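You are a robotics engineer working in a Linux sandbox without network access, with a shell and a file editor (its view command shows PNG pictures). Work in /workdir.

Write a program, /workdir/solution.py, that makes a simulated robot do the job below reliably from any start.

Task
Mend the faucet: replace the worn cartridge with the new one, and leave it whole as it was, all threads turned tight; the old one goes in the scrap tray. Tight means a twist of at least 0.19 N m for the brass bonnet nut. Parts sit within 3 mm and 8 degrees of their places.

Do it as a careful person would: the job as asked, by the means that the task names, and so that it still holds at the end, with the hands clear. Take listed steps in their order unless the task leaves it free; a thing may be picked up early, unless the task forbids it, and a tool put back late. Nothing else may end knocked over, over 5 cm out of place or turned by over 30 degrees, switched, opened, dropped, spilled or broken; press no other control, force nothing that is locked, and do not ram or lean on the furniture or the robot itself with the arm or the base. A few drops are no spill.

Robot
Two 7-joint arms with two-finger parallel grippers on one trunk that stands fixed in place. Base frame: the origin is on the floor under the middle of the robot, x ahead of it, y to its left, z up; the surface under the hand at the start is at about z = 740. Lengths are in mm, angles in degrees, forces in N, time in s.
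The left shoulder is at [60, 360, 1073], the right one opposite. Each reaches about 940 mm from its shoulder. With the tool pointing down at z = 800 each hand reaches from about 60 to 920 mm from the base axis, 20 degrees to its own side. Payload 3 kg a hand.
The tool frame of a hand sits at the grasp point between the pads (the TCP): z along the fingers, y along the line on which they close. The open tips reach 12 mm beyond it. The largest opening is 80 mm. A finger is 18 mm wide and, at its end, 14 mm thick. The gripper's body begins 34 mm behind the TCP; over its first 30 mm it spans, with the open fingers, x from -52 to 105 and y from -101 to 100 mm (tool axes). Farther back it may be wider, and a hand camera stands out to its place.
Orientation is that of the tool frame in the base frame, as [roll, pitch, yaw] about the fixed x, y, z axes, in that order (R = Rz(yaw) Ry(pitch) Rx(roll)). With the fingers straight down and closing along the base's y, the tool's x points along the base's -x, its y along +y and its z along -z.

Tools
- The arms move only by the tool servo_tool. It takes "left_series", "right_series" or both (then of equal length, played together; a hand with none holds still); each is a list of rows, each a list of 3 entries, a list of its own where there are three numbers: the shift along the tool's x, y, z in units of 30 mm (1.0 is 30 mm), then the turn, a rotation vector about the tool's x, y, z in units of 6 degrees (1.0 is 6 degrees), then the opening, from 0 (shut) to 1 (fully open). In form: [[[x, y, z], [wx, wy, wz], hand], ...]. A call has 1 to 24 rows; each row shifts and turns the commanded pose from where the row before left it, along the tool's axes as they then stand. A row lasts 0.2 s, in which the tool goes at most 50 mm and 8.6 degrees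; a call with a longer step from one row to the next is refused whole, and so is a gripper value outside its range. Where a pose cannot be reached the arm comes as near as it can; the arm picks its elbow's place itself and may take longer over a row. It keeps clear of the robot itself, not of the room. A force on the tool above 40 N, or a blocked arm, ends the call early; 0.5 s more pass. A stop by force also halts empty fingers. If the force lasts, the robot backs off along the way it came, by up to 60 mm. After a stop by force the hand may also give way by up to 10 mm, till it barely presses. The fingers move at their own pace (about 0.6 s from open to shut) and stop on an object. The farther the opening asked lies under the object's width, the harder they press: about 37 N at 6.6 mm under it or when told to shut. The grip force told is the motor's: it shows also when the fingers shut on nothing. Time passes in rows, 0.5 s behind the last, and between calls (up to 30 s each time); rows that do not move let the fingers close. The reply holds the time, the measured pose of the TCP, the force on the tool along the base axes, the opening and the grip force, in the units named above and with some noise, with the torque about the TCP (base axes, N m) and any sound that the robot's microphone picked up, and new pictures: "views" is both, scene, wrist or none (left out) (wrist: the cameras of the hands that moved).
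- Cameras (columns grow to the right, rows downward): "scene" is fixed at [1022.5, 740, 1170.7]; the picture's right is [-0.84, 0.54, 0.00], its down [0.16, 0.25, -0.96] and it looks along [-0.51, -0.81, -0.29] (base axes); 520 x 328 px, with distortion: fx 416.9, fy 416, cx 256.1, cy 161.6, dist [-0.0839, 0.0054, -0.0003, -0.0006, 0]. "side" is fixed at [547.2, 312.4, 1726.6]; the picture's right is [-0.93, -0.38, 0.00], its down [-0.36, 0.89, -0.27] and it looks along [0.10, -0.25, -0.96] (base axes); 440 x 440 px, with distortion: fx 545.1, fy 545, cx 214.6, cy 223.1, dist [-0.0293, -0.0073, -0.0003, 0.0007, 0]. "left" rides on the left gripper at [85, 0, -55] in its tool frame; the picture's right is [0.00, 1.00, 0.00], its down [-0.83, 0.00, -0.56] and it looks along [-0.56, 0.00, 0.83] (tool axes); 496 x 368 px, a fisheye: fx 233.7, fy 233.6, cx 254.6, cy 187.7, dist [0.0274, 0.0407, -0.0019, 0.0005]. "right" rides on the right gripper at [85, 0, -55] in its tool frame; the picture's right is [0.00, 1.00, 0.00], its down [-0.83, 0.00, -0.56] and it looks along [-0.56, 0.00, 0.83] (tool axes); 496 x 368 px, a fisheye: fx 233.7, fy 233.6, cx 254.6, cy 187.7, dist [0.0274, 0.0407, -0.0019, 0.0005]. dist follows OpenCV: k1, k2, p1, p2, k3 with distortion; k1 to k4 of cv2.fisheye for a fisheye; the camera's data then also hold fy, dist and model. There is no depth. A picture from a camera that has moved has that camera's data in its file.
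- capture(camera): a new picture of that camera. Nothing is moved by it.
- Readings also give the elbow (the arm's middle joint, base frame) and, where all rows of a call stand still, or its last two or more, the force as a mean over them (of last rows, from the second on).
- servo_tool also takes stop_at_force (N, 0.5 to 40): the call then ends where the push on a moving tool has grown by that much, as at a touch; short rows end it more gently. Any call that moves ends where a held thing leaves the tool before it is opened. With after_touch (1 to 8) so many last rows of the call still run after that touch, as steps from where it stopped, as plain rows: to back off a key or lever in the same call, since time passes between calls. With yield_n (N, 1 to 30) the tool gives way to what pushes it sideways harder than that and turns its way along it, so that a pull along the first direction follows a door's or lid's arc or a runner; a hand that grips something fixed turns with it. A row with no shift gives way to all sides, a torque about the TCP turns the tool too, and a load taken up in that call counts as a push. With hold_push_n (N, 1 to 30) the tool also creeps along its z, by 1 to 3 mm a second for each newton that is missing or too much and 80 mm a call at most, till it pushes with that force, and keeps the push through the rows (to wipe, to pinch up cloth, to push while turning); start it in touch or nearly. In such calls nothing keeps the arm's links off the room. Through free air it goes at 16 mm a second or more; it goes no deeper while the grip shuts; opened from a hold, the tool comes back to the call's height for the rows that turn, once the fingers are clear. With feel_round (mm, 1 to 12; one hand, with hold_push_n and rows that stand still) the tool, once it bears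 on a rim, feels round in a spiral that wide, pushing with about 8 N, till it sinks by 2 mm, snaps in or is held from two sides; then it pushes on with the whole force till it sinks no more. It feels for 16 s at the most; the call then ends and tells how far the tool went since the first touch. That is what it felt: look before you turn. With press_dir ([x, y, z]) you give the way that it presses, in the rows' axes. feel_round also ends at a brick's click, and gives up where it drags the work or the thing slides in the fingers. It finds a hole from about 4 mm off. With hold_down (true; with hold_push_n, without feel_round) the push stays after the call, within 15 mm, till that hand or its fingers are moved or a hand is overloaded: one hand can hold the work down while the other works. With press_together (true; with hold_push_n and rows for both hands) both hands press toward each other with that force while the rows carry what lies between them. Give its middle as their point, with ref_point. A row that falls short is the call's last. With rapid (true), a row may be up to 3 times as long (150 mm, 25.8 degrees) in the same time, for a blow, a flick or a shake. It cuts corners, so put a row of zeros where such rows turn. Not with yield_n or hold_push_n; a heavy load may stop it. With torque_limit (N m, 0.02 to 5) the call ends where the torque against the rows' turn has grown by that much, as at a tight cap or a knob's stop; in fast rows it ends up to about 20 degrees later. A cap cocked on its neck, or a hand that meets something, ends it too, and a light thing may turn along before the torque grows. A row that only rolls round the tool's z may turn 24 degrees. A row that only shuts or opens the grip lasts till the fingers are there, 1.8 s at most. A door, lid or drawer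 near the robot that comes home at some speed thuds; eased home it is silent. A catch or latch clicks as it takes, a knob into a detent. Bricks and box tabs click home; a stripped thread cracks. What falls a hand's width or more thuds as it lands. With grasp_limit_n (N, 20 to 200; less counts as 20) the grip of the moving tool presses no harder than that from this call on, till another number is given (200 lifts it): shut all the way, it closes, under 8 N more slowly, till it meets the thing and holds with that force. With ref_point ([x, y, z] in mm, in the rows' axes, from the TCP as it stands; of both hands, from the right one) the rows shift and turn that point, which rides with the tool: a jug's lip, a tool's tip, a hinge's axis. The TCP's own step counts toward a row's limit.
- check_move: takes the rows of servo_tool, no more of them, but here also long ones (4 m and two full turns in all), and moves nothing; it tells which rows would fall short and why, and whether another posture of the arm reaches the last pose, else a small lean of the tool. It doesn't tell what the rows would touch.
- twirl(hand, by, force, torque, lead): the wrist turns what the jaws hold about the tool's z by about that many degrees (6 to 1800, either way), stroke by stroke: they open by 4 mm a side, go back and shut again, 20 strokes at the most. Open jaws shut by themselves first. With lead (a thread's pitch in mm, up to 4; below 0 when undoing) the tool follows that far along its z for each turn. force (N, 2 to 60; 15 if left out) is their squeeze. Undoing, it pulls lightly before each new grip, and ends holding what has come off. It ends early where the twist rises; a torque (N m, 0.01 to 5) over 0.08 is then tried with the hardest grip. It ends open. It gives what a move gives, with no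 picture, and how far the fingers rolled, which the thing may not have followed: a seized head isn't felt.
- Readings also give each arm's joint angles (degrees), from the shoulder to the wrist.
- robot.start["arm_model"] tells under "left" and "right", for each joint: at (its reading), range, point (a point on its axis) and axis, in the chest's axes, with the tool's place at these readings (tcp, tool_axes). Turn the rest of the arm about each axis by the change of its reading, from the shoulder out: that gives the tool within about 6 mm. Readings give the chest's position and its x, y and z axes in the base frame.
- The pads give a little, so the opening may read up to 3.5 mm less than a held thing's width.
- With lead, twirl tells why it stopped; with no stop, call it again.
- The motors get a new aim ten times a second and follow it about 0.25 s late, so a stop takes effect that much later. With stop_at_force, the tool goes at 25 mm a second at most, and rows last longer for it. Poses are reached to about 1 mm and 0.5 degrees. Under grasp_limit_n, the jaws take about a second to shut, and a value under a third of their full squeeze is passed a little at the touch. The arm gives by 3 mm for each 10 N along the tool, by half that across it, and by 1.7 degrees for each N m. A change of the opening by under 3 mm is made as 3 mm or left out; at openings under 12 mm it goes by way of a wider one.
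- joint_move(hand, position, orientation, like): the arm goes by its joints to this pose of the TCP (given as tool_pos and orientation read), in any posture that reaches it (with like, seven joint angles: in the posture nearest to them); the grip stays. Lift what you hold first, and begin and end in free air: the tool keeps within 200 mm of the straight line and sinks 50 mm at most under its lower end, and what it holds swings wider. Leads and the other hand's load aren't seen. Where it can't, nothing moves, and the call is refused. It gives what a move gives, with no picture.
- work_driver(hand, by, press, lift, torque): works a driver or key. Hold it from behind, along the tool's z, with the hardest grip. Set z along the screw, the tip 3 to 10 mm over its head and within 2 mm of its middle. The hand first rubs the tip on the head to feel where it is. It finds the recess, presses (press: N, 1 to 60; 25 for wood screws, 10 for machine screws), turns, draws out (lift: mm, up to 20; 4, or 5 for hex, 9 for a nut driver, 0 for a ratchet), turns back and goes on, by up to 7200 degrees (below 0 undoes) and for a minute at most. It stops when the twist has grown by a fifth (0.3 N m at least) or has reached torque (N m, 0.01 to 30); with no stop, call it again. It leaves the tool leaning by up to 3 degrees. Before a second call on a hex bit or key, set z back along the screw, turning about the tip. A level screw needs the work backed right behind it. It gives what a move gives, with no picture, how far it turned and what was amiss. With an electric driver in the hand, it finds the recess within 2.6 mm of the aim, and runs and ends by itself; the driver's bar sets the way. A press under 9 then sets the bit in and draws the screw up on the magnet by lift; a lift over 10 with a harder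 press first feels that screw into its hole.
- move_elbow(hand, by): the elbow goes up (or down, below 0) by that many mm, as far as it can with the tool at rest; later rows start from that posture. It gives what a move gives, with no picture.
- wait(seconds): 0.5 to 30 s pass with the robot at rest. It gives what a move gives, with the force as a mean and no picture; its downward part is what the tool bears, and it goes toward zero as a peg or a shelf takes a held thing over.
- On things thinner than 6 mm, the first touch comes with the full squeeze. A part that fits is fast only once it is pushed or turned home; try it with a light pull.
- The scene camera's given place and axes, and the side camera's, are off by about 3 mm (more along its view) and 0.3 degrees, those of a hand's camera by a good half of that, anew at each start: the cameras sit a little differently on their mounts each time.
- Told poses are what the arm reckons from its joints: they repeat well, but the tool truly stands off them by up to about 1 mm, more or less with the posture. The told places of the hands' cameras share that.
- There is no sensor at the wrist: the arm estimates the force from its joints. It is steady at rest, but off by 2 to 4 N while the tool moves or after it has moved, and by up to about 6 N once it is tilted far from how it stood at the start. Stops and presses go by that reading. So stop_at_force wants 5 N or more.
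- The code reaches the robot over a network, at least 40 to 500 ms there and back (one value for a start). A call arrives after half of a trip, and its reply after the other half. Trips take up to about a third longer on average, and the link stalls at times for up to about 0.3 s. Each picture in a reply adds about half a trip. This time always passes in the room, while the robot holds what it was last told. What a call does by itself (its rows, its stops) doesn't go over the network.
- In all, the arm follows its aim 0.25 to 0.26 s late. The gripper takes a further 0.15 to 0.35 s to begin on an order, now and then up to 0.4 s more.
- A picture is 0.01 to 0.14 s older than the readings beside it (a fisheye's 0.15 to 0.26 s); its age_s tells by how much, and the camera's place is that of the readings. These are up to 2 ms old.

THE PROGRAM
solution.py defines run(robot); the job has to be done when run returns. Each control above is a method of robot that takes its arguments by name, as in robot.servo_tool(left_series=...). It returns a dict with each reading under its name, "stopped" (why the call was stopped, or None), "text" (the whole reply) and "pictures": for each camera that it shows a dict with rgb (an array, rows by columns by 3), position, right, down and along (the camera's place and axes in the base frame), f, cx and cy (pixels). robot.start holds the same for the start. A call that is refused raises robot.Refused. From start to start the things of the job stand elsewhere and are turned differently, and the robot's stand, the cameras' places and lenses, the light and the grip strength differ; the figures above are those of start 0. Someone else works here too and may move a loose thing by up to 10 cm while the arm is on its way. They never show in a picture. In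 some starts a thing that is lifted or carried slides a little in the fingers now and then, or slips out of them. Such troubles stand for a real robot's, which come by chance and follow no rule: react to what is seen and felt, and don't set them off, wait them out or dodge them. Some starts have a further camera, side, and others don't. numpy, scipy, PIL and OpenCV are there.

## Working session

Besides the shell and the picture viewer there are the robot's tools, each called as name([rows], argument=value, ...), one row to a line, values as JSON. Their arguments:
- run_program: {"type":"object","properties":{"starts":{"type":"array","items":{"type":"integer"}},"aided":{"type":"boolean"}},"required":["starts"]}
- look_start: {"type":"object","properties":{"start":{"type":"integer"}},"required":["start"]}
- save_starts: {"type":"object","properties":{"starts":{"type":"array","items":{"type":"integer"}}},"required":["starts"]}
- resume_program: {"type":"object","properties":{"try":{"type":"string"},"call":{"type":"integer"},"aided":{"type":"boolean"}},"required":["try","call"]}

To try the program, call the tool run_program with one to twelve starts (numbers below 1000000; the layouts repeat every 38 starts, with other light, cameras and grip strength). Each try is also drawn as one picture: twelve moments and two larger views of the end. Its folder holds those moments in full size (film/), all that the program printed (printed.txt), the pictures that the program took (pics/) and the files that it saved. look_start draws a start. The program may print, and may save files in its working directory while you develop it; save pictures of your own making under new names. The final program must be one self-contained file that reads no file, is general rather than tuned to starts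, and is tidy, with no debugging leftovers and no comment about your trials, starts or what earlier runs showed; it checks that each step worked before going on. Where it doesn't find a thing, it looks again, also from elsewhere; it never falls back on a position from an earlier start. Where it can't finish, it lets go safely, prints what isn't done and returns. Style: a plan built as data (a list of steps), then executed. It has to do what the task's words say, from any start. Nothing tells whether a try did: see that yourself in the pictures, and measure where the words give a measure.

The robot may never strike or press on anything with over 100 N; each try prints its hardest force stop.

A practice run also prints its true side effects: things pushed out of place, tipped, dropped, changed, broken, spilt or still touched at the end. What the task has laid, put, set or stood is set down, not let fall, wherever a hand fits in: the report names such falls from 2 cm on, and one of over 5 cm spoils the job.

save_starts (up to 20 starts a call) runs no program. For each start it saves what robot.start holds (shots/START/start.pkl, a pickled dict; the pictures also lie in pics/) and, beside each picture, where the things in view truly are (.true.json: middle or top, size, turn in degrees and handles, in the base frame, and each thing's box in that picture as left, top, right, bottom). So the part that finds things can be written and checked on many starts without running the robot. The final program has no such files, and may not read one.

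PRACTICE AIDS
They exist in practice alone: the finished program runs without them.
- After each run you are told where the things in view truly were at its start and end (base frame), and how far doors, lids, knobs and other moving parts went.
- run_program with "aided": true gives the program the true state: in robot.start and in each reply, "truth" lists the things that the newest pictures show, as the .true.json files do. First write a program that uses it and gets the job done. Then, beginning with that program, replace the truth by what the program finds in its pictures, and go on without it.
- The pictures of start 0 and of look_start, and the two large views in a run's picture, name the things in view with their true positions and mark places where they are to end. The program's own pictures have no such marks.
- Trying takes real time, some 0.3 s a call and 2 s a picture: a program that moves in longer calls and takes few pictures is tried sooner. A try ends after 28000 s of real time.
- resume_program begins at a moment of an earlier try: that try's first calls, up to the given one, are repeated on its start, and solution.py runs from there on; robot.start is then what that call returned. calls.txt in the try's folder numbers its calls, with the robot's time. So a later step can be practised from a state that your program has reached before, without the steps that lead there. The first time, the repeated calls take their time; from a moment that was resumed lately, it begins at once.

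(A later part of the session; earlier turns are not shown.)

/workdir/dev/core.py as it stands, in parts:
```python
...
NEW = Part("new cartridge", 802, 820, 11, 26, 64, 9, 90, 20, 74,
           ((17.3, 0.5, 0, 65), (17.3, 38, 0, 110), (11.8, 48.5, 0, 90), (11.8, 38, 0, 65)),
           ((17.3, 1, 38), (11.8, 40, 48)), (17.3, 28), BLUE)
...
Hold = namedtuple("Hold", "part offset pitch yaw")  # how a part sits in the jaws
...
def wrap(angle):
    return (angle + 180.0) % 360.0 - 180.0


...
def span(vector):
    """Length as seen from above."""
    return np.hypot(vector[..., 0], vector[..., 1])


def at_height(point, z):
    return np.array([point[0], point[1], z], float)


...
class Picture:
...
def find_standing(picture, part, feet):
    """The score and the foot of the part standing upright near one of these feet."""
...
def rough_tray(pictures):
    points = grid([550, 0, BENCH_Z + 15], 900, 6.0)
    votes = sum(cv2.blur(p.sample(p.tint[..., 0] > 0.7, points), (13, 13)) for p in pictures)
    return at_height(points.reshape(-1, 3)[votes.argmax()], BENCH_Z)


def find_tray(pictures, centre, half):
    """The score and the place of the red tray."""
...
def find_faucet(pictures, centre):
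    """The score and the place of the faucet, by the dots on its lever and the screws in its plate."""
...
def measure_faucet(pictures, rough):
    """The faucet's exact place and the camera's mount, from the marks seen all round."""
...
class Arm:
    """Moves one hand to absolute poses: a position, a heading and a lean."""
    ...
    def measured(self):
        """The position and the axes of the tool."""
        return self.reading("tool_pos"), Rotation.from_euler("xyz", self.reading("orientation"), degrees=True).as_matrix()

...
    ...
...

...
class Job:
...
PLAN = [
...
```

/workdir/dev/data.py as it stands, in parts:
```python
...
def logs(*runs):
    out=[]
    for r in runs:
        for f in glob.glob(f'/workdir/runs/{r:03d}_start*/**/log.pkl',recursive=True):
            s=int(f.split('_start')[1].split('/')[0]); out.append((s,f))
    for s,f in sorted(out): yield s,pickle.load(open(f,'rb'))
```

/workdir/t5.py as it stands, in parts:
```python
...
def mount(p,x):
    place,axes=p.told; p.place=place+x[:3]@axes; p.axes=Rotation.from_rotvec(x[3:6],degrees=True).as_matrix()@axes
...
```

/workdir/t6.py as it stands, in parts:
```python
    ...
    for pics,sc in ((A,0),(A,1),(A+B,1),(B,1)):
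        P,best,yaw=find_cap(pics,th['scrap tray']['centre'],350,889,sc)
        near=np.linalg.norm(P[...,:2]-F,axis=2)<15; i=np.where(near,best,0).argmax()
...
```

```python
            rows.append([np.round(shift / 30, 6).tolist(), np.round(spin / 6, 6).tolist(), min(self.opening / 80, 1.0)])
            self.pos, self.axes, (self.heading, self.lean) = pose[:3], axes, pose[3:]
        for first in range(0, len(rows), 24):
            self.reply = self.robot.servo_tool(**{f"{self.side}_series": rows[first:first + 24]}, **options)
            if self.reply["stopped"]:
                self.take_measured_pose()
                return self.reply["stopped"]
        return None

    def set_jaws(self, opening):
        """Opens or shuts the jaws, and tells their gap."""
        self.opening = opening
        self.reply = self.robot.servo_tool(**{f"{self.side}_series": [[[0, 0, 0], [0, 0, 0], opening / 80]]})
        return self.reading("finger_gap")

    def look(self):
        return Picture(self.robot.capture(camera=self.side)["pictures"][self.side], self.mount)


# ---------------------------------------------------------------- the bench

def jaw_opening(part):
    return part.width + 23


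def stem_corners(part):
    """The top of a part, as points in its own frame."""
    if part.width < part.radius:
        return np.concatenate([circle(part.radius, 38), circle(12, 49), circle(6.5, part.height)])
    handle = np.linspace([30, 0, part.height], [HANDLE_LENGTH, 0, part.height], 8 if part is LEVER else 0)
    return np.concatenate([circle(part.radius, part.height), handle + [0, 8, 0], handle - [0, 8, 0]])


class Bench:
    """Knows what stands where, and chooses hand poses that keep clear of it."""

    def __init__(self, arm, faucet, tray, pictures):
        self.arm, self.faucet, self.tray = arm, faucet, tray
        self.spots, self.room = find_free_bench(pictures, faucet.foot)
        self.leaflet = find_leaflet(pictures, faucet.foot)
        self.places = {part: self.seat(part) for part in (LEVER, DOME, NUT, RING, WORN)}

    def seat(self, part):
        return Place(at_height(self.faucet.foot, part.seat), self.faucet.yaw)

    def on_faucet(self, part):
        return part in self.places and span(self.places[part].foot - self.faucet.foot) < 15

    def in_tray(self, part):
        return part in self.places and inside(self.places[part].foot, self.tray, TRAY_HALF)

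    def ground(self, centre, half, pitch):
        """Points around centre on which a part could stand."""
        points = grid(at_height(centre, BENCH_Z), half, pitch)
        points[inside(points, self.tray, TRAY_HALF), 2] = TRAY_Z
        points[inside(points, self.faucet, PLATE_HALF), 2] = PLATE_Z
        return points[span(points - self.faucet.foot) > 40]

    def follow(self, picture):
        """Notes where the loose things in the picture stand; tells whether one has moved."""
        moved = False
        if picture.shows(self.tray.foot) and find_tray([picture], self.tray.foot, 0)[0] >= 0:
            score, tray = find_tray([picture], self.tray.foot, 130)
            if score > 0.6:
                moved, self.tray = span(tray.foot - self.tray.foot) > 10, tray
        for part, place in self.places.items():
            if self.on_faucet(part) or not picture.shows(place.foot):
                continue
            score, foot = find_standing(picture, part, grid(place.foot, 6, 1.0))
            if score < FOUND:
                score, foot = find_standing(picture, part, self.ground(place.foot, 130, 1.5))
            if score > FOUND:
                shifted = span(foot - place.foot) > 6
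                self.places[part] = Place(foot, None if shifted and part.jaw_step > 15 else place.yaw)
                moved |= shifted
        return moved

    def obstacles(self, but):
        """Points on top of all that a hand coming down could meet."""
        spout = np.linspace([30, 0, 0], [SPOUT_LENGTH, 0, 0], 20)[:, None] + circle(SPOUT_RADIUS, MOUTH_Z + 2, 4)
        fixed = [spout.reshape(-1, 3), circle(28, MOUTH_Z), rectangle(PLATE_HALF, PLATE_Z)]
        points = [placed(np.concatenate(fixed), self.faucet), placed(rectangle(TRAY_HALF - 2, TRAY_HEIGHT), self.tray)]
        points += [placed(stem_corners(part), Place(place.foot, place.yaw or 0.0))
                   for part, place in self.places.items() if part is not but]
        return np.concatenate(points)

    def clearance(self, part, tcp, heading, lean):
        """The least room around the hand and the part on the way down to each pose."""
        half_gap, axes = jaw_opening(part) / 2, tool_axes(heading, lean)
        handle = HANDLE_LENGTH - part.radius if part is LEVER else 0
        # Rounded boxes in the tool frame: from x, to x, half y, rounding, lower end.
        boxes = [(-4, 4, half_gap + 9, 5, 12), (-5, 5, half_gap + 21, 6, -6), (-32, 85, 81, 20, -34),
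                 (-handle, handle, 0, part.radius, part.grip)]
        obstacles, least = self.obstacles(part), []
        for some in np.array_split(np.arange(len(tcp)), len(tcp) // 1000 + 1):
            x, y, z = np.moveaxis((obstacles - tcp[some, None]) @ axes[some], 2, 0)
            least.append(np.min([np.maximum(np.hypot(x - np.clip(x, back, front), y - np.clip(y, -half, half)) - rounding,
                                            z - end).min(1) for back, front, half, rounding, end in boxes], 0))
        least = np.concatenate(least)
        if self.leaflet:
            point, normal = self.leaflet
            x, y, z = (normal @ axes).T
            for back, front, half, rounding, end in boxes:
                nearest = np.minimum(back * x, front * x) - half * np.abs(y) - rounding * np.hypot(x, y) + end * z
                least = np.minimum(least, (tcp - point) @ normal + nearest)
        return least

    def best_pose(self, part, tcp, heading, lean, merit, wanted):
        """Of these poses the one that is reached, has the room wanted and has the most merit."""
        arm = self.arm
        turn, axes = arm.wrist_turn(tcp, heading), tool_axes(heading, lean)
        above = tcp + axes[..., 2] * ((TRAVEL_Z - tcp[:, 2]) / axes[:, 2, 2])[:, None]
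        spare = np.minimum(arm.spare_reach(tcp, axes), arm.spare_reach(above, axes))
        merit = merit - np.abs(turn) / 100 + np.minimum(spare, 15) / 3 + np.minimum(span(tcp - arm.shoulder) - 380, 0) / 10
        usable = np.flatnonzero((np.abs(turn) <= WRIST_PLAY) & (spare > 0))
        if not len(usable):
            raise Mishap(f"there is no place for the {part.name} within reach")
        room = self.clearance(part, tcp[usable], heading[usable], lean[usable])
        best = np.argmax(merit[usable] + np.minimum(room, wanted) + 3 * np.minimum(room - 3, 0))
        if room[best] < -5:
            raise Mishap(f"there is no room for the hand with the {part.name}")
        best = usable[best]
        return tcp[best], arm.mid_heading(tcp[best]) + turn[best], lean[best]

    def grasp_pose(self, part):
        """A pose that grips the part, if possible so that it can go straight onto the faucet."""
        foot, yaw = self.places[part]
        skews = (0, -8, 8, -16, 16) if part.jaw_step > 15 else (0,)
        turn, skew, lean = np.array(list(product(np.arange(0.0, 360.0, part.jaw_step), skews, range(-24, 25, 8)))).T
        fits = np.abs(self.arm.wrist_turn(self.faucet.foot, self.faucet.yaw + turn)) <= WRIST_PLAY
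        tcp = foot + part.grip * UP + np.abs(lean)[:, None] * UP * (part is RING) / 6
        return self.best_pose(part, tcp, yaw + turn + skew, lean, 8 * fits - np.abs(skew) / 4 - np.abs(lean) / 2, 15)

    def parking_pose(self, hold):
        """A pose that stands the held part upright on free bench near the faucet."""
        part, away = hold.part, span(self.spots - self.faucet.foot)
        merit = np.minimum(self.room - part.radius, 40) - away / 12
        free = np.flatnonzero((self.room > part.radius + 10) & (away > 100) & (away < 300))
        spot, heading = (a.ravel() for a in np.meshgrid(free, self.arm.heading + np.arange(0.0, 360.0, 30.0)))
        tcp = self.spots[spot] - upright_axes(heading) @ hold.offset
        merit = merit[spot] - np.abs(wrap(heading - self.arm.heading)) / 60
        return self.best_pose(part, tcp, heading, np.full(len(tcp), hold.pitch), merit, 28)

    def tray_pose(self, hold):
        """A pose that stands the held part in the tray, leaning where that is needed to reach it."""
        u, v, heading, lean = np.array(list(product(range(-28, 29, 7), range(-16, 17, 8), range(0, 360, 20),
                                                    range(-24, 25, 6))), float).T
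        tilt = lean - hold.pitch
        feet = placed(np.column_stack([u, v, TRAY_Z - BENCH_Z + 17 * np.abs(np.sin(np.radians(tilt)))]), self.tray)
        tcp = feet - upright_axes(heading, tilt) @ hold.offset
        return self.best_pose(hold.part, tcp, heading, lean, -np.abs(tilt) / 2 - np.hypot(u, v) / 10, 12)


# ---------------------------------------------------------------- the job

class Job:
    def __init__(self, robot):
        self.arms = [Arm(robot, side) for side in ("right", "left")]
        self.start_pictures = [Picture(data) for data in robot.start["pictures"].values()]
        self.arm = self.bench = self.hold = None
        self.missing = set()

    # moving

    def go(self, *pose, **options):
        """Moves the working hand; tells whether a stop that was asked for ended the move."""
        stopped = self.arm.move(*pose, **options)
        if self.hold and not self.jaws_hold(self.hold.part):
            raise Mishap(f"the {self.hold.part.name} slipped out of the jaws")
        if stopped and not options.keys() & {"stop_at_force", "torque_limit"}:
            raise Mishap(f"the arm was stopped: {stopped}")
        return bool(stopped)

    def jaws_hold(self, part):
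        return -2.5 < self.arm.reading("finger_gap") - part.width < 4

    def along_fingers(self, z, pose=None):
        """The point at that height on the line along which the fingers come down."""
        tcp, heading, lean = pose or (self.arm.pos, self.arm.heading, self.arm.lean)
        fingers = tool_axes(heading, lean)[:, 2]
        return tcp + fingers * (z - tcp[2]) / fingers[2]

    def rise(self):
        if self.arm.pos[2] < TRAVEL_Z - 1:
            over_faucet = span(self.arm.pos - self.bench.faucet.foot) < 25
            self.go(at_height(self.arm.pos, TRAVEL_Z) if over_faucet else self.along_fingers(TRAVEL_Z))

    def feel_down(self, pos, step=4.0):
        """Goes gently toward pos; tells whether something stopped the hand before it."""
        return self.go(pos, step=step, stop_at_force=7)

    def come_down(self, pose, z):
        """Comes down toward a pose as far as that height, which has to be free."""
        quick = GUARD_Z + (self.hold.part.grip if self.hold else 12)
        if self.arm.pos[2] > quick + 5:
            self.go(self.along_fingers(max(quick, z), pose))
        for _ in range(2):
            if z >= quick or not self.feel_down(self.along_fingers(z, pose)):
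                return
        raise Mishap("something is in the way of the hand")

    def look_from(self, pos, turn):
        pos = self.arm.nearest_reachable(pos, 2 if pos[2] < HIGH_Z else 20)
        self.go(pos, self.arm.mid_heading(pos) + turn, 0.0, rest=2)
        return self.arm.look()

    def sweep(self, turns):
        """The wrist turns in the order that begins nearest to where the wrist is."""
        now = self.arm.heading - self.arm.mid_heading(self.arm.pos)
        return turns if abs(turns[0] - now) < abs(turns[-1] - now) else turns[::-1]

    def hover(self, choose):
        """Goes over the pose that choose gives, and chooses anew if things have been moved."""
        self.rise()
        for _ in range(5):
            pose = choose()
            self.go(self.along_fingers(TRAVEL_Z, pose), *pose[1:], rest=1)
            picture = self.arm.look()
            if not self.bench.follow(picture):
                return pose, picture
        raise Mishap("the things on the bench keep moving")

    # finding

    def choose_arm(self, effort):
        """Makes the arm with the least effort the working one, and takes the other out of the way."""
        self.arm, idle = sorted(self.arms, key=effort)
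        idle.move(at_height(idle.pos, max(idle.pos[2], 1100)))
        idle.move(at_height(idle.shoulder + [340, 0, 0], 1120), idle.mid_heading(idle.shoulder + [1, 0, 0]))
        self.go(at_height(self.arm.pos, max(self.arm.pos[2], HIGH_Z)))

    def survey(self):
        centre = rough_tray(self.start_pictures)
        self.choose_arm(lambda arm: span(centre - arm.shoulder) + 30 * arm.sign)
        for shift in [np.zeros(3), *circle(150, 0, 4)]:
            pictures = [self.look_from(at_height(centre + shift, HIGH_Z), turn) for turn in self.sweep((-120, 0, 120))]
            score, faucet = find_faucet(pictures, centre + shift)
            if score > 0.11:
                break
        else:
            raise Mishap("the faucet is not to be seen")
        tray = find_tray(pictures, centre, 150)[1]
        self.choose_arm(lambda arm: max(span(faucet.foot - arm.shoulder) + 60, span(tray.foot - arm.shoulder)))
        close = [self.look_from(at_height(faucet.foot, HIGH_Z), self.sweep((-130, 130))[0])]
        close += [self.look_from(at_height(faucet.foot, TRAVEL_Z), turn) for turn in self.sweep(range(-130, 131, 52))]
        faucet, self.arm.mount = measure_faucet(close, faucet)
        self.bench = Bench(self.arm, faucet, tray, pictures + close)
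        self.missing = {NEW}
        self.spot(NEW, close)

    def spot(self, part, pictures):
        """Looks for a missing part all over these pictures."""
        bench = self.bench
        feet = np.concatenate([bench.ground(bench.faucet.foot, 330, 2.0),
                               (bench.seat(part).foot + np.arange(0, 60, 1.0)[:, None] * UP)])
        score, foot = max((find_standing(picture, part, feet) for picture in pictures), key=lambda top: top[0])
        if score > FOUND + 0.07:
            bench.places[part] = Place(foot, None if part.jaw_step > 15 else 0.0)
            self.missing.discard(part)

    def search(self, part):
        """Looks for a missing part from over the faucet, then from higher up and all round."""
        centre = self.bench.faucet.foot
        self.rise()
        for pos in [at_height(centre, TRAVEL_Z), at_height(centre, HIGH_Z), *(centre + circle(160, HIGH_Z, 4))]:
            for turn in self.sweep((-120, 0, 120)):
                self.spot(part, [self.look_from(pos, turn)])
                if part not in self.missing:
                    self.go(at_height(centre, self.arm.pos[2]))
                    return
        self.go(at_height(centre, HIGH_Z))
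        raise Mishap(f"the {part.name} is not to be seen")

    def lose(self, part, why):
        self.bench.places.pop(part, None)
        self.missing.add(part)
        raise Mishap(f"the {part.name} {why}")

    def confirm(self, part, picture, half=8):
        """Checks in the picture that the part is at its place, and notes exactly where."""
        place = self.bench.places[part]
        score, foot = find_standing(picture, part, grid(place.foot, half, 0.7))
        if score < FOUND or span(foot - place.foot) > half + 1:
            self.lose(part, "is not where it should be")
        if not self.bench.on_faucet(part):
            self.bench.places[part] = Place(foot, place.yaw)
        return foot

    def read_yaw(self, part):
        """Finds out from above which way the lever or a cartridge is turned."""
        self.rise()
        scores = np.zeros(360)
        for turn in self.sweep((-110, 0, 110)):
            picture = self.look_from(at_height(self.bench.places[part].foot, TRAVEL_Z), turn)
            if self.bench.follow(picture):
                scores[:] = 0
            read = dot_scores if part is LEVER else rib_scores
            scores += read(picture, self.confirm(part, picture), np.eye(3), np.arange(360.0))
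        self.bench.places[part] = self.bench.places[part]._replace(yaw=peak_yaw(scores))

    def inspect(self, picture):
        """Measures how the held part sits in the jaws."""
        part, (tcp, axes) = self.hold.part, self.arm.measured()
        score, offset, pitch = find_held(picture, self.hold, tcp, axes)
        if score < FOUND:
            raise Mishap(f"the {part.name} sits askew in the jaws")
        part_axes = axes * [-1, 1, -1] @ upright_axes(0.0, -pitch)
        foot, yaw = tcp + part_axes @ offset, self.hold.yaw
        if part is LEVER:
            yaw = peak_yaw(dot_scores(picture, foot, part_axes, np.arange(360.0)))
        elif part is NEW:
            yaw = 90.0 * np.argmax(rib_scores(picture, foot, part_axes, np.arange(0.0, 360.0, 90.0)))
        self.hold = Hold(part, offset, pitch, yaw)

    # handling

    def grip(self, part):
        """Shuts the jaws on the part at whose place the hand is."""
        self.arm.set_jaws(0)
        if not self.jaws_hold(part):
            self.arm.set_jaws(jaw_opening(part))
            self.lose(part, "did not come between the jaws")
        yaw = self.bench.places.pop(part).yaw - self.arm.heading
        self.hold = Hold(part, -part.grip * UP, self.arm.lean, part.jaw_step * np.round(yaw / part.jaw_step)
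                         if part.jaw_step == 90 else yaw)

    def release(self, foot):
        """Opens the jaws on the held part, which stands on that foot."""
        hold, self.hold = self.hold, None
        self.bench.places[hold.part] = Place(foot, self.arm.heading + hold.yaw)
        self.arm.set_jaws(hold.part.width + 16)

    def held_foot(self):
        tcp, axes = self.arm.measured()
        return tcp + axes * [-1, 1, -1] @ upright_axes(0.0, -self.hold.pitch) @ self.hold.offset

    def centre_on(self, goal, where):
        """Shifts the hand in free air till the point that where gives is over the goal."""
        for _ in range(3):
            miss = at_height(goal - where(), 0)
            if span(miss) < 0.25:
                return
            self.go(self.arm.pos + miss, rest=1)

    def reach_into_faucet(self, part, heading):
        """Brings the open jaws round a part that is on the faucet."""
        arm, foot = self.arm, self.bench.places[part].foot
        self.rise()
        arm.opening = jaw_opening(part)
        self.go(at_height(foot, TRAVEL_Z), heading, 0.0)
        self.come_down((foot, heading, 0.0), foot[2] + part.grip + 4)
        self.centre_on(foot, lambda: arm.reading("tool_pos"))
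        self.go(at_height(arm.pos, foot[2] + part.grip), rest=1)

    def take_from_faucet(self, part):
        arm, (foot, yaw) = self.arm, self.bench.places[part]
        turns = arm.wrist_turn(foot, yaw + np.arange(0.0, 360.0, part.jaw_step))
        self.reach_into_faucet(part, arm.mid_heading(foot) + turns[np.abs(turns).argmin()])
        self.grip(part)
        self.go(arm.pos + 14 * UP, step=1.5)

    def take_from_bench(self, part):
        arm, bench = self.arm, self.bench

        def choose():
            if bench.places[part].yaw is None:
                self.read_yaw(part)
            return bench.grasp_pose(part)

        arm.opening = jaw_opening(part)
        pose, _ = self.hover(choose)
        self.come_down(pose, bench.places[part].foot[2] + part.height + 26)
        before = pose[0] - at_height(pose[0], 0)
        pose = at_height(self.confirm(part, arm.look()), 0) + before, *pose[1:]
        self.go(self.along_fingers(arm.pos[2], pose))
        self.come_down(pose, pose[0][2])
        self.grip(part)

    def take(self, part):
        """Has the part in the jaws, clear of the bench."""
        if self.hold and self.hold.part is not part:
            self.set_down(self.bench.parking_pose)
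        if not self.hold:
            if self.bench.places[part].yaw is None and self.bench.on_faucet(part):
                self.read_yaw(part)
            (self.take_from_faucet if self.bench.on_faucet(part) else self.take_from_bench)(part)
        self.rise()

    def set_down(self, choose):
        """Stands the held part where choose says, and checks that it stays there."""
        part = self.hold.part
        for _ in range(3):
            before = self.hold
            pose, picture = self.hover(lambda: choose(self.hold))
            self.inspect(picture)
            if abs(self.hold.pitch - before.pitch) < 3 and np.linalg.norm(self.hold.offset - before.offset) < 3:
                break
        self.come_down(pose, pose[0][2] + 6)
        self.feel_down(self.along_fingers(pose[0][2] - 7, pose), step=2.0)
        foot = self.held_foot()
        self.release(at_height(foot, TRAY_Z if inside(foot, self.bench.tray, TRAY_HALF) else BENCH_Z))
        self.go(self.along_fingers(self.arm.pos[2] + 50), rest=1)
        self.confirm(part, self.arm.look(), 12)

    def bring_to_faucet(self, part):
        """Holds the part upright over the faucet, turned as it has to go in."""
        arm, faucet = self.arm, self.bench.faucet
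        for _ in range(6):
            self.take(part)
            turn = arm.wrist_turn(faucet.foot, faucet.yaw - self.hold.yaw)
            if part.jaw_step == 15:
                turn = np.clip(turn, -WRIST_PLAY, WRIST_PLAY)
            heading = arm.mid_heading(faucet.foot) + turn
            tcp = faucet.foot - upright_axes(heading) @ self.hold.offset
            spare = arm.spare_reach(at_height(tcp, part.seat + part.grip), tool_axes(heading, self.hold.pitch))
            if abs(turn) > WRIST_PLAY + 5 or abs(self.hold.pitch) > 9 or spare < -1:
                self.set_down(self.bench.parking_pose)
                continue
            self.go(at_height(tcp, TRAVEL_Z), heading, self.hold.pitch, rest=1)
            self.inspect(arm.look())
            skew = wrap(faucet.yaw - self.hold.yaw - heading) * (part.jaw_step > 15)
            if abs(skew) < 8 and abs(self.hold.pitch - arm.lean) < 3:
                self.go(None, heading + skew, self.hold.pitch)
                return
        raise Mishap(f"the {part.name} does not stay straight in the jaws")

    def lower_onto_faucet(self, part):
        """Lowers the held part till it rests near its seat, trying round about where it catches."""
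        arm, axis = self.arm, self.bench.faucet.foot

        def tcp_for(foot_z):
            return at_height(arm.pos, foot_z - self.hold.offset[2])

        self.bring_to_faucet(part)
        self.centre_on(axis, self.held_foot)
        self.feel_down(tcp_for(part.entry + 3))
        for shift in [*np.zeros((2, 3)), *circle(0.8, 0, 6), *circle(1.6, 0, 8)]:
            self.centre_on(axis + shift, self.held_foot)
            self.feel_down(tcp_for(part.seat - 6), step=2.5)
            if self.held_foot()[2] < part.seat + part.slack:
                return
            self.go(arm.pos + 4 * UP)
        raise Mishap(f"the {part.name} does not go onto the faucet")

    def check_seated(self, part):
        """Lets go of the part on the faucet, and checks from above that it sits in its seat."""
        if self.hold:
            self.release(self.bench.seat(part).foot)
        self.go(at_height(self.arm.pos, min(self.arm.pos[2] + 50, TRAVEL_Z)), rest=1)
        self.confirm(part, self.arm.look(), 2.5)

    # the steps

    def recover(self):
        """Notes a part that has left the jaws, and finds whatever is missing."""
        if self.hold and not self.jaws_hold(self.hold.part):
            self.missing.add(self.hold.part)
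            self.hold = None
            self.arm.set_jaws(80)
        for part in list(self.missing):
            self.search(part)

    def lay_aside(self, part):
        if self.hold or self.bench.on_faucet(part):
            self.take(part)
            self.set_down(self.bench.parking_pose)

    def scrap(self, part):
        if not self.bench.in_tray(part):
            self.take(part)
            self.set_down(self.bench.tray_pose)

    def fit(self, part):
        self.lower_onto_faucet(part)
        if part.push:
            self.go(self.arm.pos - (part.slack + part.push / 2) * UP, step=1.2, stop_at_force=part.push)
        self.check_seated(part)

    def unscrew(self, part):
        """Turns the nut back stroke by stroke, till a light pull lifts it."""
        arm = self.arm
        if self.hold or not self.bench.on_faucet(part):
            return
        middle = arm.mid_heading(self.bench.faucet.foot)
        self.reach_into_faucet(part, middle - 125)
        for _ in range(10):
            self.grip(part)
            height = arm.reading("tool_pos")[2]
            self.go(arm.pos + 1.5 * UP)
            self.go(None, middle + 125, turn=16, torque_limit=1.0)
            self.go(at_height(arm.pos, height + 6), step=1.5, rest=1)
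            risen = arm.reading("tool_pos")[2] - height
            if risen > 4.5:
                return
            self.go(at_height(self.bench.faucet.foot, height + 1))
            self.release(self.held_foot())
            self.go(None, middle - 125, turn=22)
        raise Mishap("the nut does not come off")

    def tighten(self, part):
        """Screws the nut down stroke by stroke, the last stretch in small steps, till it is tight."""
        arm = self.arm
        middle = arm.mid_heading(self.bench.faucet.foot)
        self.reach_into_faucet(part, middle + 125)
        for _ in range(10):
            self.grip(part)
            self.go(arm.pos - 1.5 * UP)
            while arm.heading > middle - 124:
                twist = arm.reading("torque")[2]
                if twist > TIGHT:
                    self.check_seated(part)
                    return
                if twist > TIGHT / 3:
                    self.go(None, arm.heading - 1.5, rest=1)
                else:
                    self.go(None, max(arm.heading - 130, middle - 125), turn=5.5, torque_limit=TIGHT / 3)
            height = arm.reading("tool_pos")[2]
            self.go(at_height(self.bench.faucet.foot, height))
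            self.release(self.held_foot())
            self.go(None, middle + 125, turn=22)
        raise Mishap("the nut does not get tight")

    def put_on(self, part):
        self.lower_onto_faucet(part)
        self.release(at_height(self.bench.faucet.foot, self.held_foot()[2]))

    def withdraw(self):
        self.rise()
        self.go(self.arm.nearest_reachable(at_height(self.arm.pos, HIGH_Z), 30))

    def let_go_safely(self):
        if self.hold and self.jaws_hold(self.hold.part):
            self.set_down(self.bench.parking_pose)
        self.hold = None
        if self.bench:
            self.withdraw()


PLAN = [
    ("find the faucet, the tray and the new cartridge", Job.survey),
    ("take off the lever", Job.lay_aside, LEVER),
    ("take off the dome", Job.lay_aside, DOME),
    ("unscrew the nut", Job.unscrew, NUT),
    ("take off the nut", Job.lay_aside, NUT),
    ("take off the ring", Job.lay_aside, RING),
    ("put the worn cartridge in the tray", Job.scrap, WORN),
    ("push in the new cartridge", Job.fit, NEW),
    ("put the ring back", Job.fit, RING),
    ("put the nut back", Job.put_on, NUT),
    ("tighten the nut", Job.tighten, NUT),
    ("push the dome back on", Job.fit, DOME),
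    ("push the lever back on", Job.fit, LEVER),
    ("take the hand away", Job.withdraw),
]


def run(robot):
    job = Job(robot)
    for index, (words, step, *parts) in enumerate(PLAN):
        for _ in range(4):
            try:
                job.recover()
                step(job, *parts)
                break
            except (Mishap, robot.Refused) as mishap:
                print(f"While trying to {words}: {mishap}.")
        else:
            try:
                job.let_go_safely()
            except (Mishap, robot.Refused) as mishap:
                print(f"While letting go: {mishap}.")
            print("Not done:", "; ".join(words for words, *_ in PLAN[index:]) + ".")
            return
    print("The faucet is mended.")
```

```text
New file created successfully at /workdir/dev/core.py
```

```bash
cd /workdir; cat > dev/wrap.py <<'E'
"""Development wrapper: records calls and traces the core."""
import sys,pickle,time,traceback,functools
sys.path.insert(0,'/workdir/dev')
import numpy as np, core
np.set_printoptions(precision=2,suppress=True,linewidth=220)
LOG={'calls':[],'trace':[]}; T=open('trace.txt','w') if __name__!='__main__' else None
def short(x):
    if isinstance(x,core.Part): return x.name
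    if isinstance(x,core.Hold): return f'Hold({x.part.name},{x.offset},p{x.pitch:.1f},y{x.yaw:.1f})'
    if isinstance(x,core.Picture): return f'pic{getattr(x,"n","")}'
    if isinstance(x,(core.Job,core.Bench,core.Arm)) or callable(x): return ''
    if isinstance(x,np.ndarray): return str(x) if x.size<13 else f'arr{x.shape}'
    if isinstance(x,(float,np.floating)): return f'{x:.2f}'
    if isinstance(x,(tuple,list)): return '('+', '.join(map(short,x))+')'
    return str(x)
def note(s): T.write(f'[{len(LOG["calls"])}] {s}\n'); T.flush()
class Proxy:
    def __init__(s,robot): s.r=robot; s.Refused=robot.Refused; s.start=robot.start; LOG['start']=robot.start
    def __getattr__(s,name):
        f=getattr(s.r,name)
        def call(**k):
            try: rep=f(**k)
            except s.r.Refused as e: LOG['calls'].append((name,k,{'refused':str(e)})); note(f'REFUSED {e}'); raise
            slim={a:b for a,b in rep.items() if a!='pictures'}; slim['pictures']={c:{a:b for a,b in p.items() if a!='rgb'} for c,p in rep.get('pictures',{}).items()}
            LOG['calls'].append((name,k,slim))
            if name=='servo_tool':
                side='left' if 'left_series' in k else 'right'; g=lambda n:rep[f'{side}_{n}']
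                heard=[l for l in rep['text'].split('\n') if 'heard' in l]
                note(f"   mv{len(k[side+'_series'])} t{rep['time_s']} {g('tool_pos')} {g('orientation')} F{g('wrist_force')} Tz{g('torque')[2]} g{g('finger_gap')} { {a:round(float(b),2) for a,b in k.items() if 'series' not in a} or ''} {'STOP '+rep['stopped'][:110] if rep['stopped'] else ''} {heard or ''}")
            return rep
        return call
def traced(owner,name,before=False):
    f=getattr(owner,name)
    @functools.wraps(f)
    def g(*a,**k):
        if before: note(f'> {name} {short(a)}')
        t=time.process_time(); r=f(*a,**k); dt=time.process_time()-t
        if not before: note(f'{name} {short(a)} -> {short(r)}'+(f' {dt:.1f}s' if dt>0.5 else '')); LOG['trace'].append((len(LOG['calls']),name,[getattr(x,'n',x) if isinstance(x,core.Picture) else x for x in a if isinstance(x,(core.Part,core.Hold,core.Picture))],r))
        return r
    setattr(owner,name,g)
def install():
    look=core.Arm.look
    def look2(self): p=look(self); p.n=len(LOG['calls']); LOG.setdefault('mount',{})[p.n]=(self.side,self.mount.copy(),self.measured()); return p
    core.Arm.look=look2
    for n in ('find_standing','find_held','find_tray','find_faucet','measure_faucet','find_leaflet','peak_yaw'): traced(core,n)
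    for n in ('best_pose','follow'): traced(core.Bench,n)
    for n in ('take','set_down','grip','release','search','read_yaw','lower_onto_faucet','check_seated'): traced(core.Job,n,True)
    ins=core.Job.inspect
    def ins2(self,*a): ins(self,*a); note(short(self.hold))
    core.Job.inspect=ins2
    def pr(*a): s=' '.join(map(str,a)); note('PRINT '+s); print(f'[{len(LOG["calls"])}]',s[:200])
    core.print=pr
    init=core.Job.__init__
    def init2(self,r): init(self,r); LOG['job']=self
    core.Job.__init__=init2
def run(robot,steps=None,extra=None):
    install()
    def mark(words,step):
        def g(job,*a): note('STEP '+words); return step(job,*a)
        return g
    core.PLAN[:]=[(w,mark(w,s),*p) for w,s,*p in (core.PLAN if steps is None else core.PLAN[:steps])+(extra or [])]
    try: core.run(Proxy(robot))
    except Exception: note(traceback.format_exc()); print(traceback.format_exc()[-600:])
    finally:
        j=LOG.pop('job',None)
        if j and j.bench: LOG['bench']={k:v for k,v in vars(j.bench).items() if k!='arm'}; LOG['side']=j.arm.side
        pickle.dump(LOG,open('log.pkl','wb'))
E
cat > solution.py <<'E'
import sys; sys.path.insert(0,'/workdir/dev')
import wrap
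def run(robot): wrap.run(robot)
E
cat > t15.py <<'E'
from dev.data import *
import core,time
from core import *
for s,log in logs(20):
    d,th,F,a=lay(s); t=time.time(); P=[Picture(l['data']) for l in log]; T=np.array(th['scrap tray']['centre'])
    c=rough_tray([Picture(p) for p in d['pictures'].values()])
    sc,f=find_faucet(P[:3],c); st,tr=find_tray(P[:3],c,150); t1=time.time()-t
    f2,m=measure_faucet(P[3:],f); t2=time.time()-t
    class A: pass
    b=Bench(A,f2,tr,P); t3=time.time()-t
    feet=b.ground(f2.foot,330,2.); R=[find_standing(p,NEW,feet) for p in P[3:]]; C=np.array(th['new cartridge']['centre'])
    print(s,'F',round(sc,2),f2.foot[:2]-F,round(wrap(f2.yaw-a),1),'T',round(st,2),(tr.foot-T)[:2].round(),wrap(2*(tr.yaw-th['scrap tray']['yaw']))/2,'L',((at_height(F,740)-b.leaflet[0])@b.leaflet[1]).round(),'C',[(round(float(q),2),int(span(ft-C))) for q,ft in R if ft is not None],np.round([t1,t2,t3,time.time()-t],1))
E
python t15.py
```

```text
1 F 0.22 [ 0.37 -0.69] -0.2 T 0.74 [0. 0.] -2.0 L 159.0 C [(0.49, 1), (0.61, 1), (0.73, 1), (0.77, 1), (0.75, 1), (0.21, 6)] [0.9 1.4 1.8 2.4]
2 F 0.34 [ 0.67 -0.34] -0.5 T 0.75 [1. 0.] 0.0 L 102.0 C [(0.71, 2), (0.27, 4), (0.79, 1), (0.72, 2), (0.65, 1)] [0.9 1.3 1.8 2.3]
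7 F 0.37 [0.77 0.49] -0.1 T 0.8 [2. 0.] 0.0 L 135.0 C [(0.56, 1), (0.71, 1), (0.8, 1), (0.77, 1), (0.75, 2), (0.69, 2)] [0.8 1.3 1.7 2.2]
10 F 0.25 [-0.06 -1.87] -0.6 T 0.65 [ 2. -1.] -1.0 L 196.0 C [(0.69, 1), (0.49, 1), (0.72, 1), (0.77, 1), (0.77, 2), (0.57, 1)] [0.8 1.2 1.6 2.1]
11 F 0.27 [ 0.23 -0.46] 0.3 T 0.69 [3. 0.] 0.0 L 89.0 C [(0.67, 1), (0.13, 348), (0.72, 1), (0.77, 1), (0.51, 2), (0.64, 1)] [0.9 1.3 1.8 2.3]
15 F 0.22 [0.46 0.09] -0.1 T 0.76 [3. 1.] -1.0 L 193.0 C [(0.69, 1), (0.8, 1), (0.8, 2), (0.17, 318), (0.82, 1), (0.69, 1)] [0.8 1.3 1.6 2.2]
17 F 0.34 [-0.39 -1.16] -0.2 T 0.79 [0. 0.] -2.0 L 91.0 C [(0.66, 2), (0.77, 2), (0.23, 402), (0.7, 3), (0.26, 398), (0.73, 2)] [0.8 1.2 1.6 2.2]
19 F 0.16 [-0.54 -0.75] -0.2 T 0.78 [ 0. -1.] -2.0 L 142.0 C [(0.67, 2), (0.25, 128), (0.48, 2), (0.08, 125), (0.08, 222)] [0.8 1.2 1.7 2.2]
20 F 0.44 [ 0.   -0.92] -0.2 T 0.78 [2. 1.] -1.0 L 189.0 C [(0.21, 213), (0.19, 198), (0.77, 1), (0.78, 2), (0.72, 2), (0.14, 214)] [0.8 1.2 1.6 2.1]
27 F 0.34 [0.26 0.4 ] -0.0 T 0.8 [0. 0.] 1.0 L 179.0 C [(0.73, 1), (0.34, 489), (0.79, 1), (0.77, 1), (0.2, 487), (0.64, 1)] [0.8 1.2 1.7 2.2]
28 F 0.09 [-0.14  0.69] 0.1 T 0.81 [0. 0.] -2.0 L 195.0 C [(0.7, 0), (0.63, 0), (0.77, 0), (0.3, 427), (0.75, 0), (0.75, 0)] [0.8 1.2 1.6 2.1]
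31 F 0.2 [-0.87 -1.61] -0.1 T 0.73 [ 2. -2.] 2.0 L 150.0 C [(0.38, 0), (0.78, 0), (0.66, 0), (0.13, 202), (0.62, 0)] [0.9 1.2 1.6 2.2]
```

```bash
cd /workdir; sed -i 's/if score > 0.11:/if score > 0.06:/' dev/core.py
```

```text
(no output)
```

run_program(starts=[0], aided=true)

```text
start 0: the program ran to its end; ended at 757 s after 504 calls; force stops 0; side effects: none; picture: runs/022_start0/film.png
truly, at the start (base frame, mm): new cartridge middle [454.0, -26.0, 777.0], turned 97.0 degrees; faucet lever middle [644.0, -35.0, 879.0], turned -135.0 degrees; chrome dome middle [619.0, -60.0, 834.0], turned -135.0 degrees; scrap tray top [601.0, 104.0, 744.0], turned -153.0 degrees; scrap tray middle [601.0, 104.0, 752.0], turned -153.0 degrees; faucet leaflet middle [849.0, -96.0, 873.0], turned -134.0 degrees; blue liner tile middle [745.0, 250.0, 748.0], turned -45.0 degrees; green tile middle [764.0, 320.0, 745.0], turned -135.0 degrees
truly, at the end (base frame, mm): new cartridge middle [533.0, 1.0, 777.0], turned 75.0 degrees; limit ring middle [545.0, -133.0, 744.0], turned -165.0 degrees; faucet lever middle [475.0, -120.0, 760.0], turned -45.0 degrees; brass bonnet nut middle [485.0, 47.0, 761.0], turned 70.0 degrees; chrome dome middle [546.0, -192.0, 764.0], turned 105.0 degrees; worn cartridge middle [606.0, 104.0, 781.0], turned -100.0 degrees; scrap tray top [601.0, 104.0, 744.0], turned -153.0 degrees; scrap tray middle [601.0, 104.0, 752.0], turned -153.0 degrees; faucet leaflet middle [849.0, -96.0, 873.0], turned -134.0 degrees
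[250] While trying to push in the new cartridge: the new cartridge does not go onto the faucet.
[329] While trying to push in the new cartridge: the new cartridge does not go onto the faucet.
[411] While trying to push in the new cartridge: the new cartridge does not go onto the faucet.
[493] While trying to push in the new cartridge: the new cartridge does not go onto the faucet.
[504] Not done: push in the new cartridge; put the ring back; put the nut back; tighten the nut; push the dome back on; push the lever back on; take the hand away.
```

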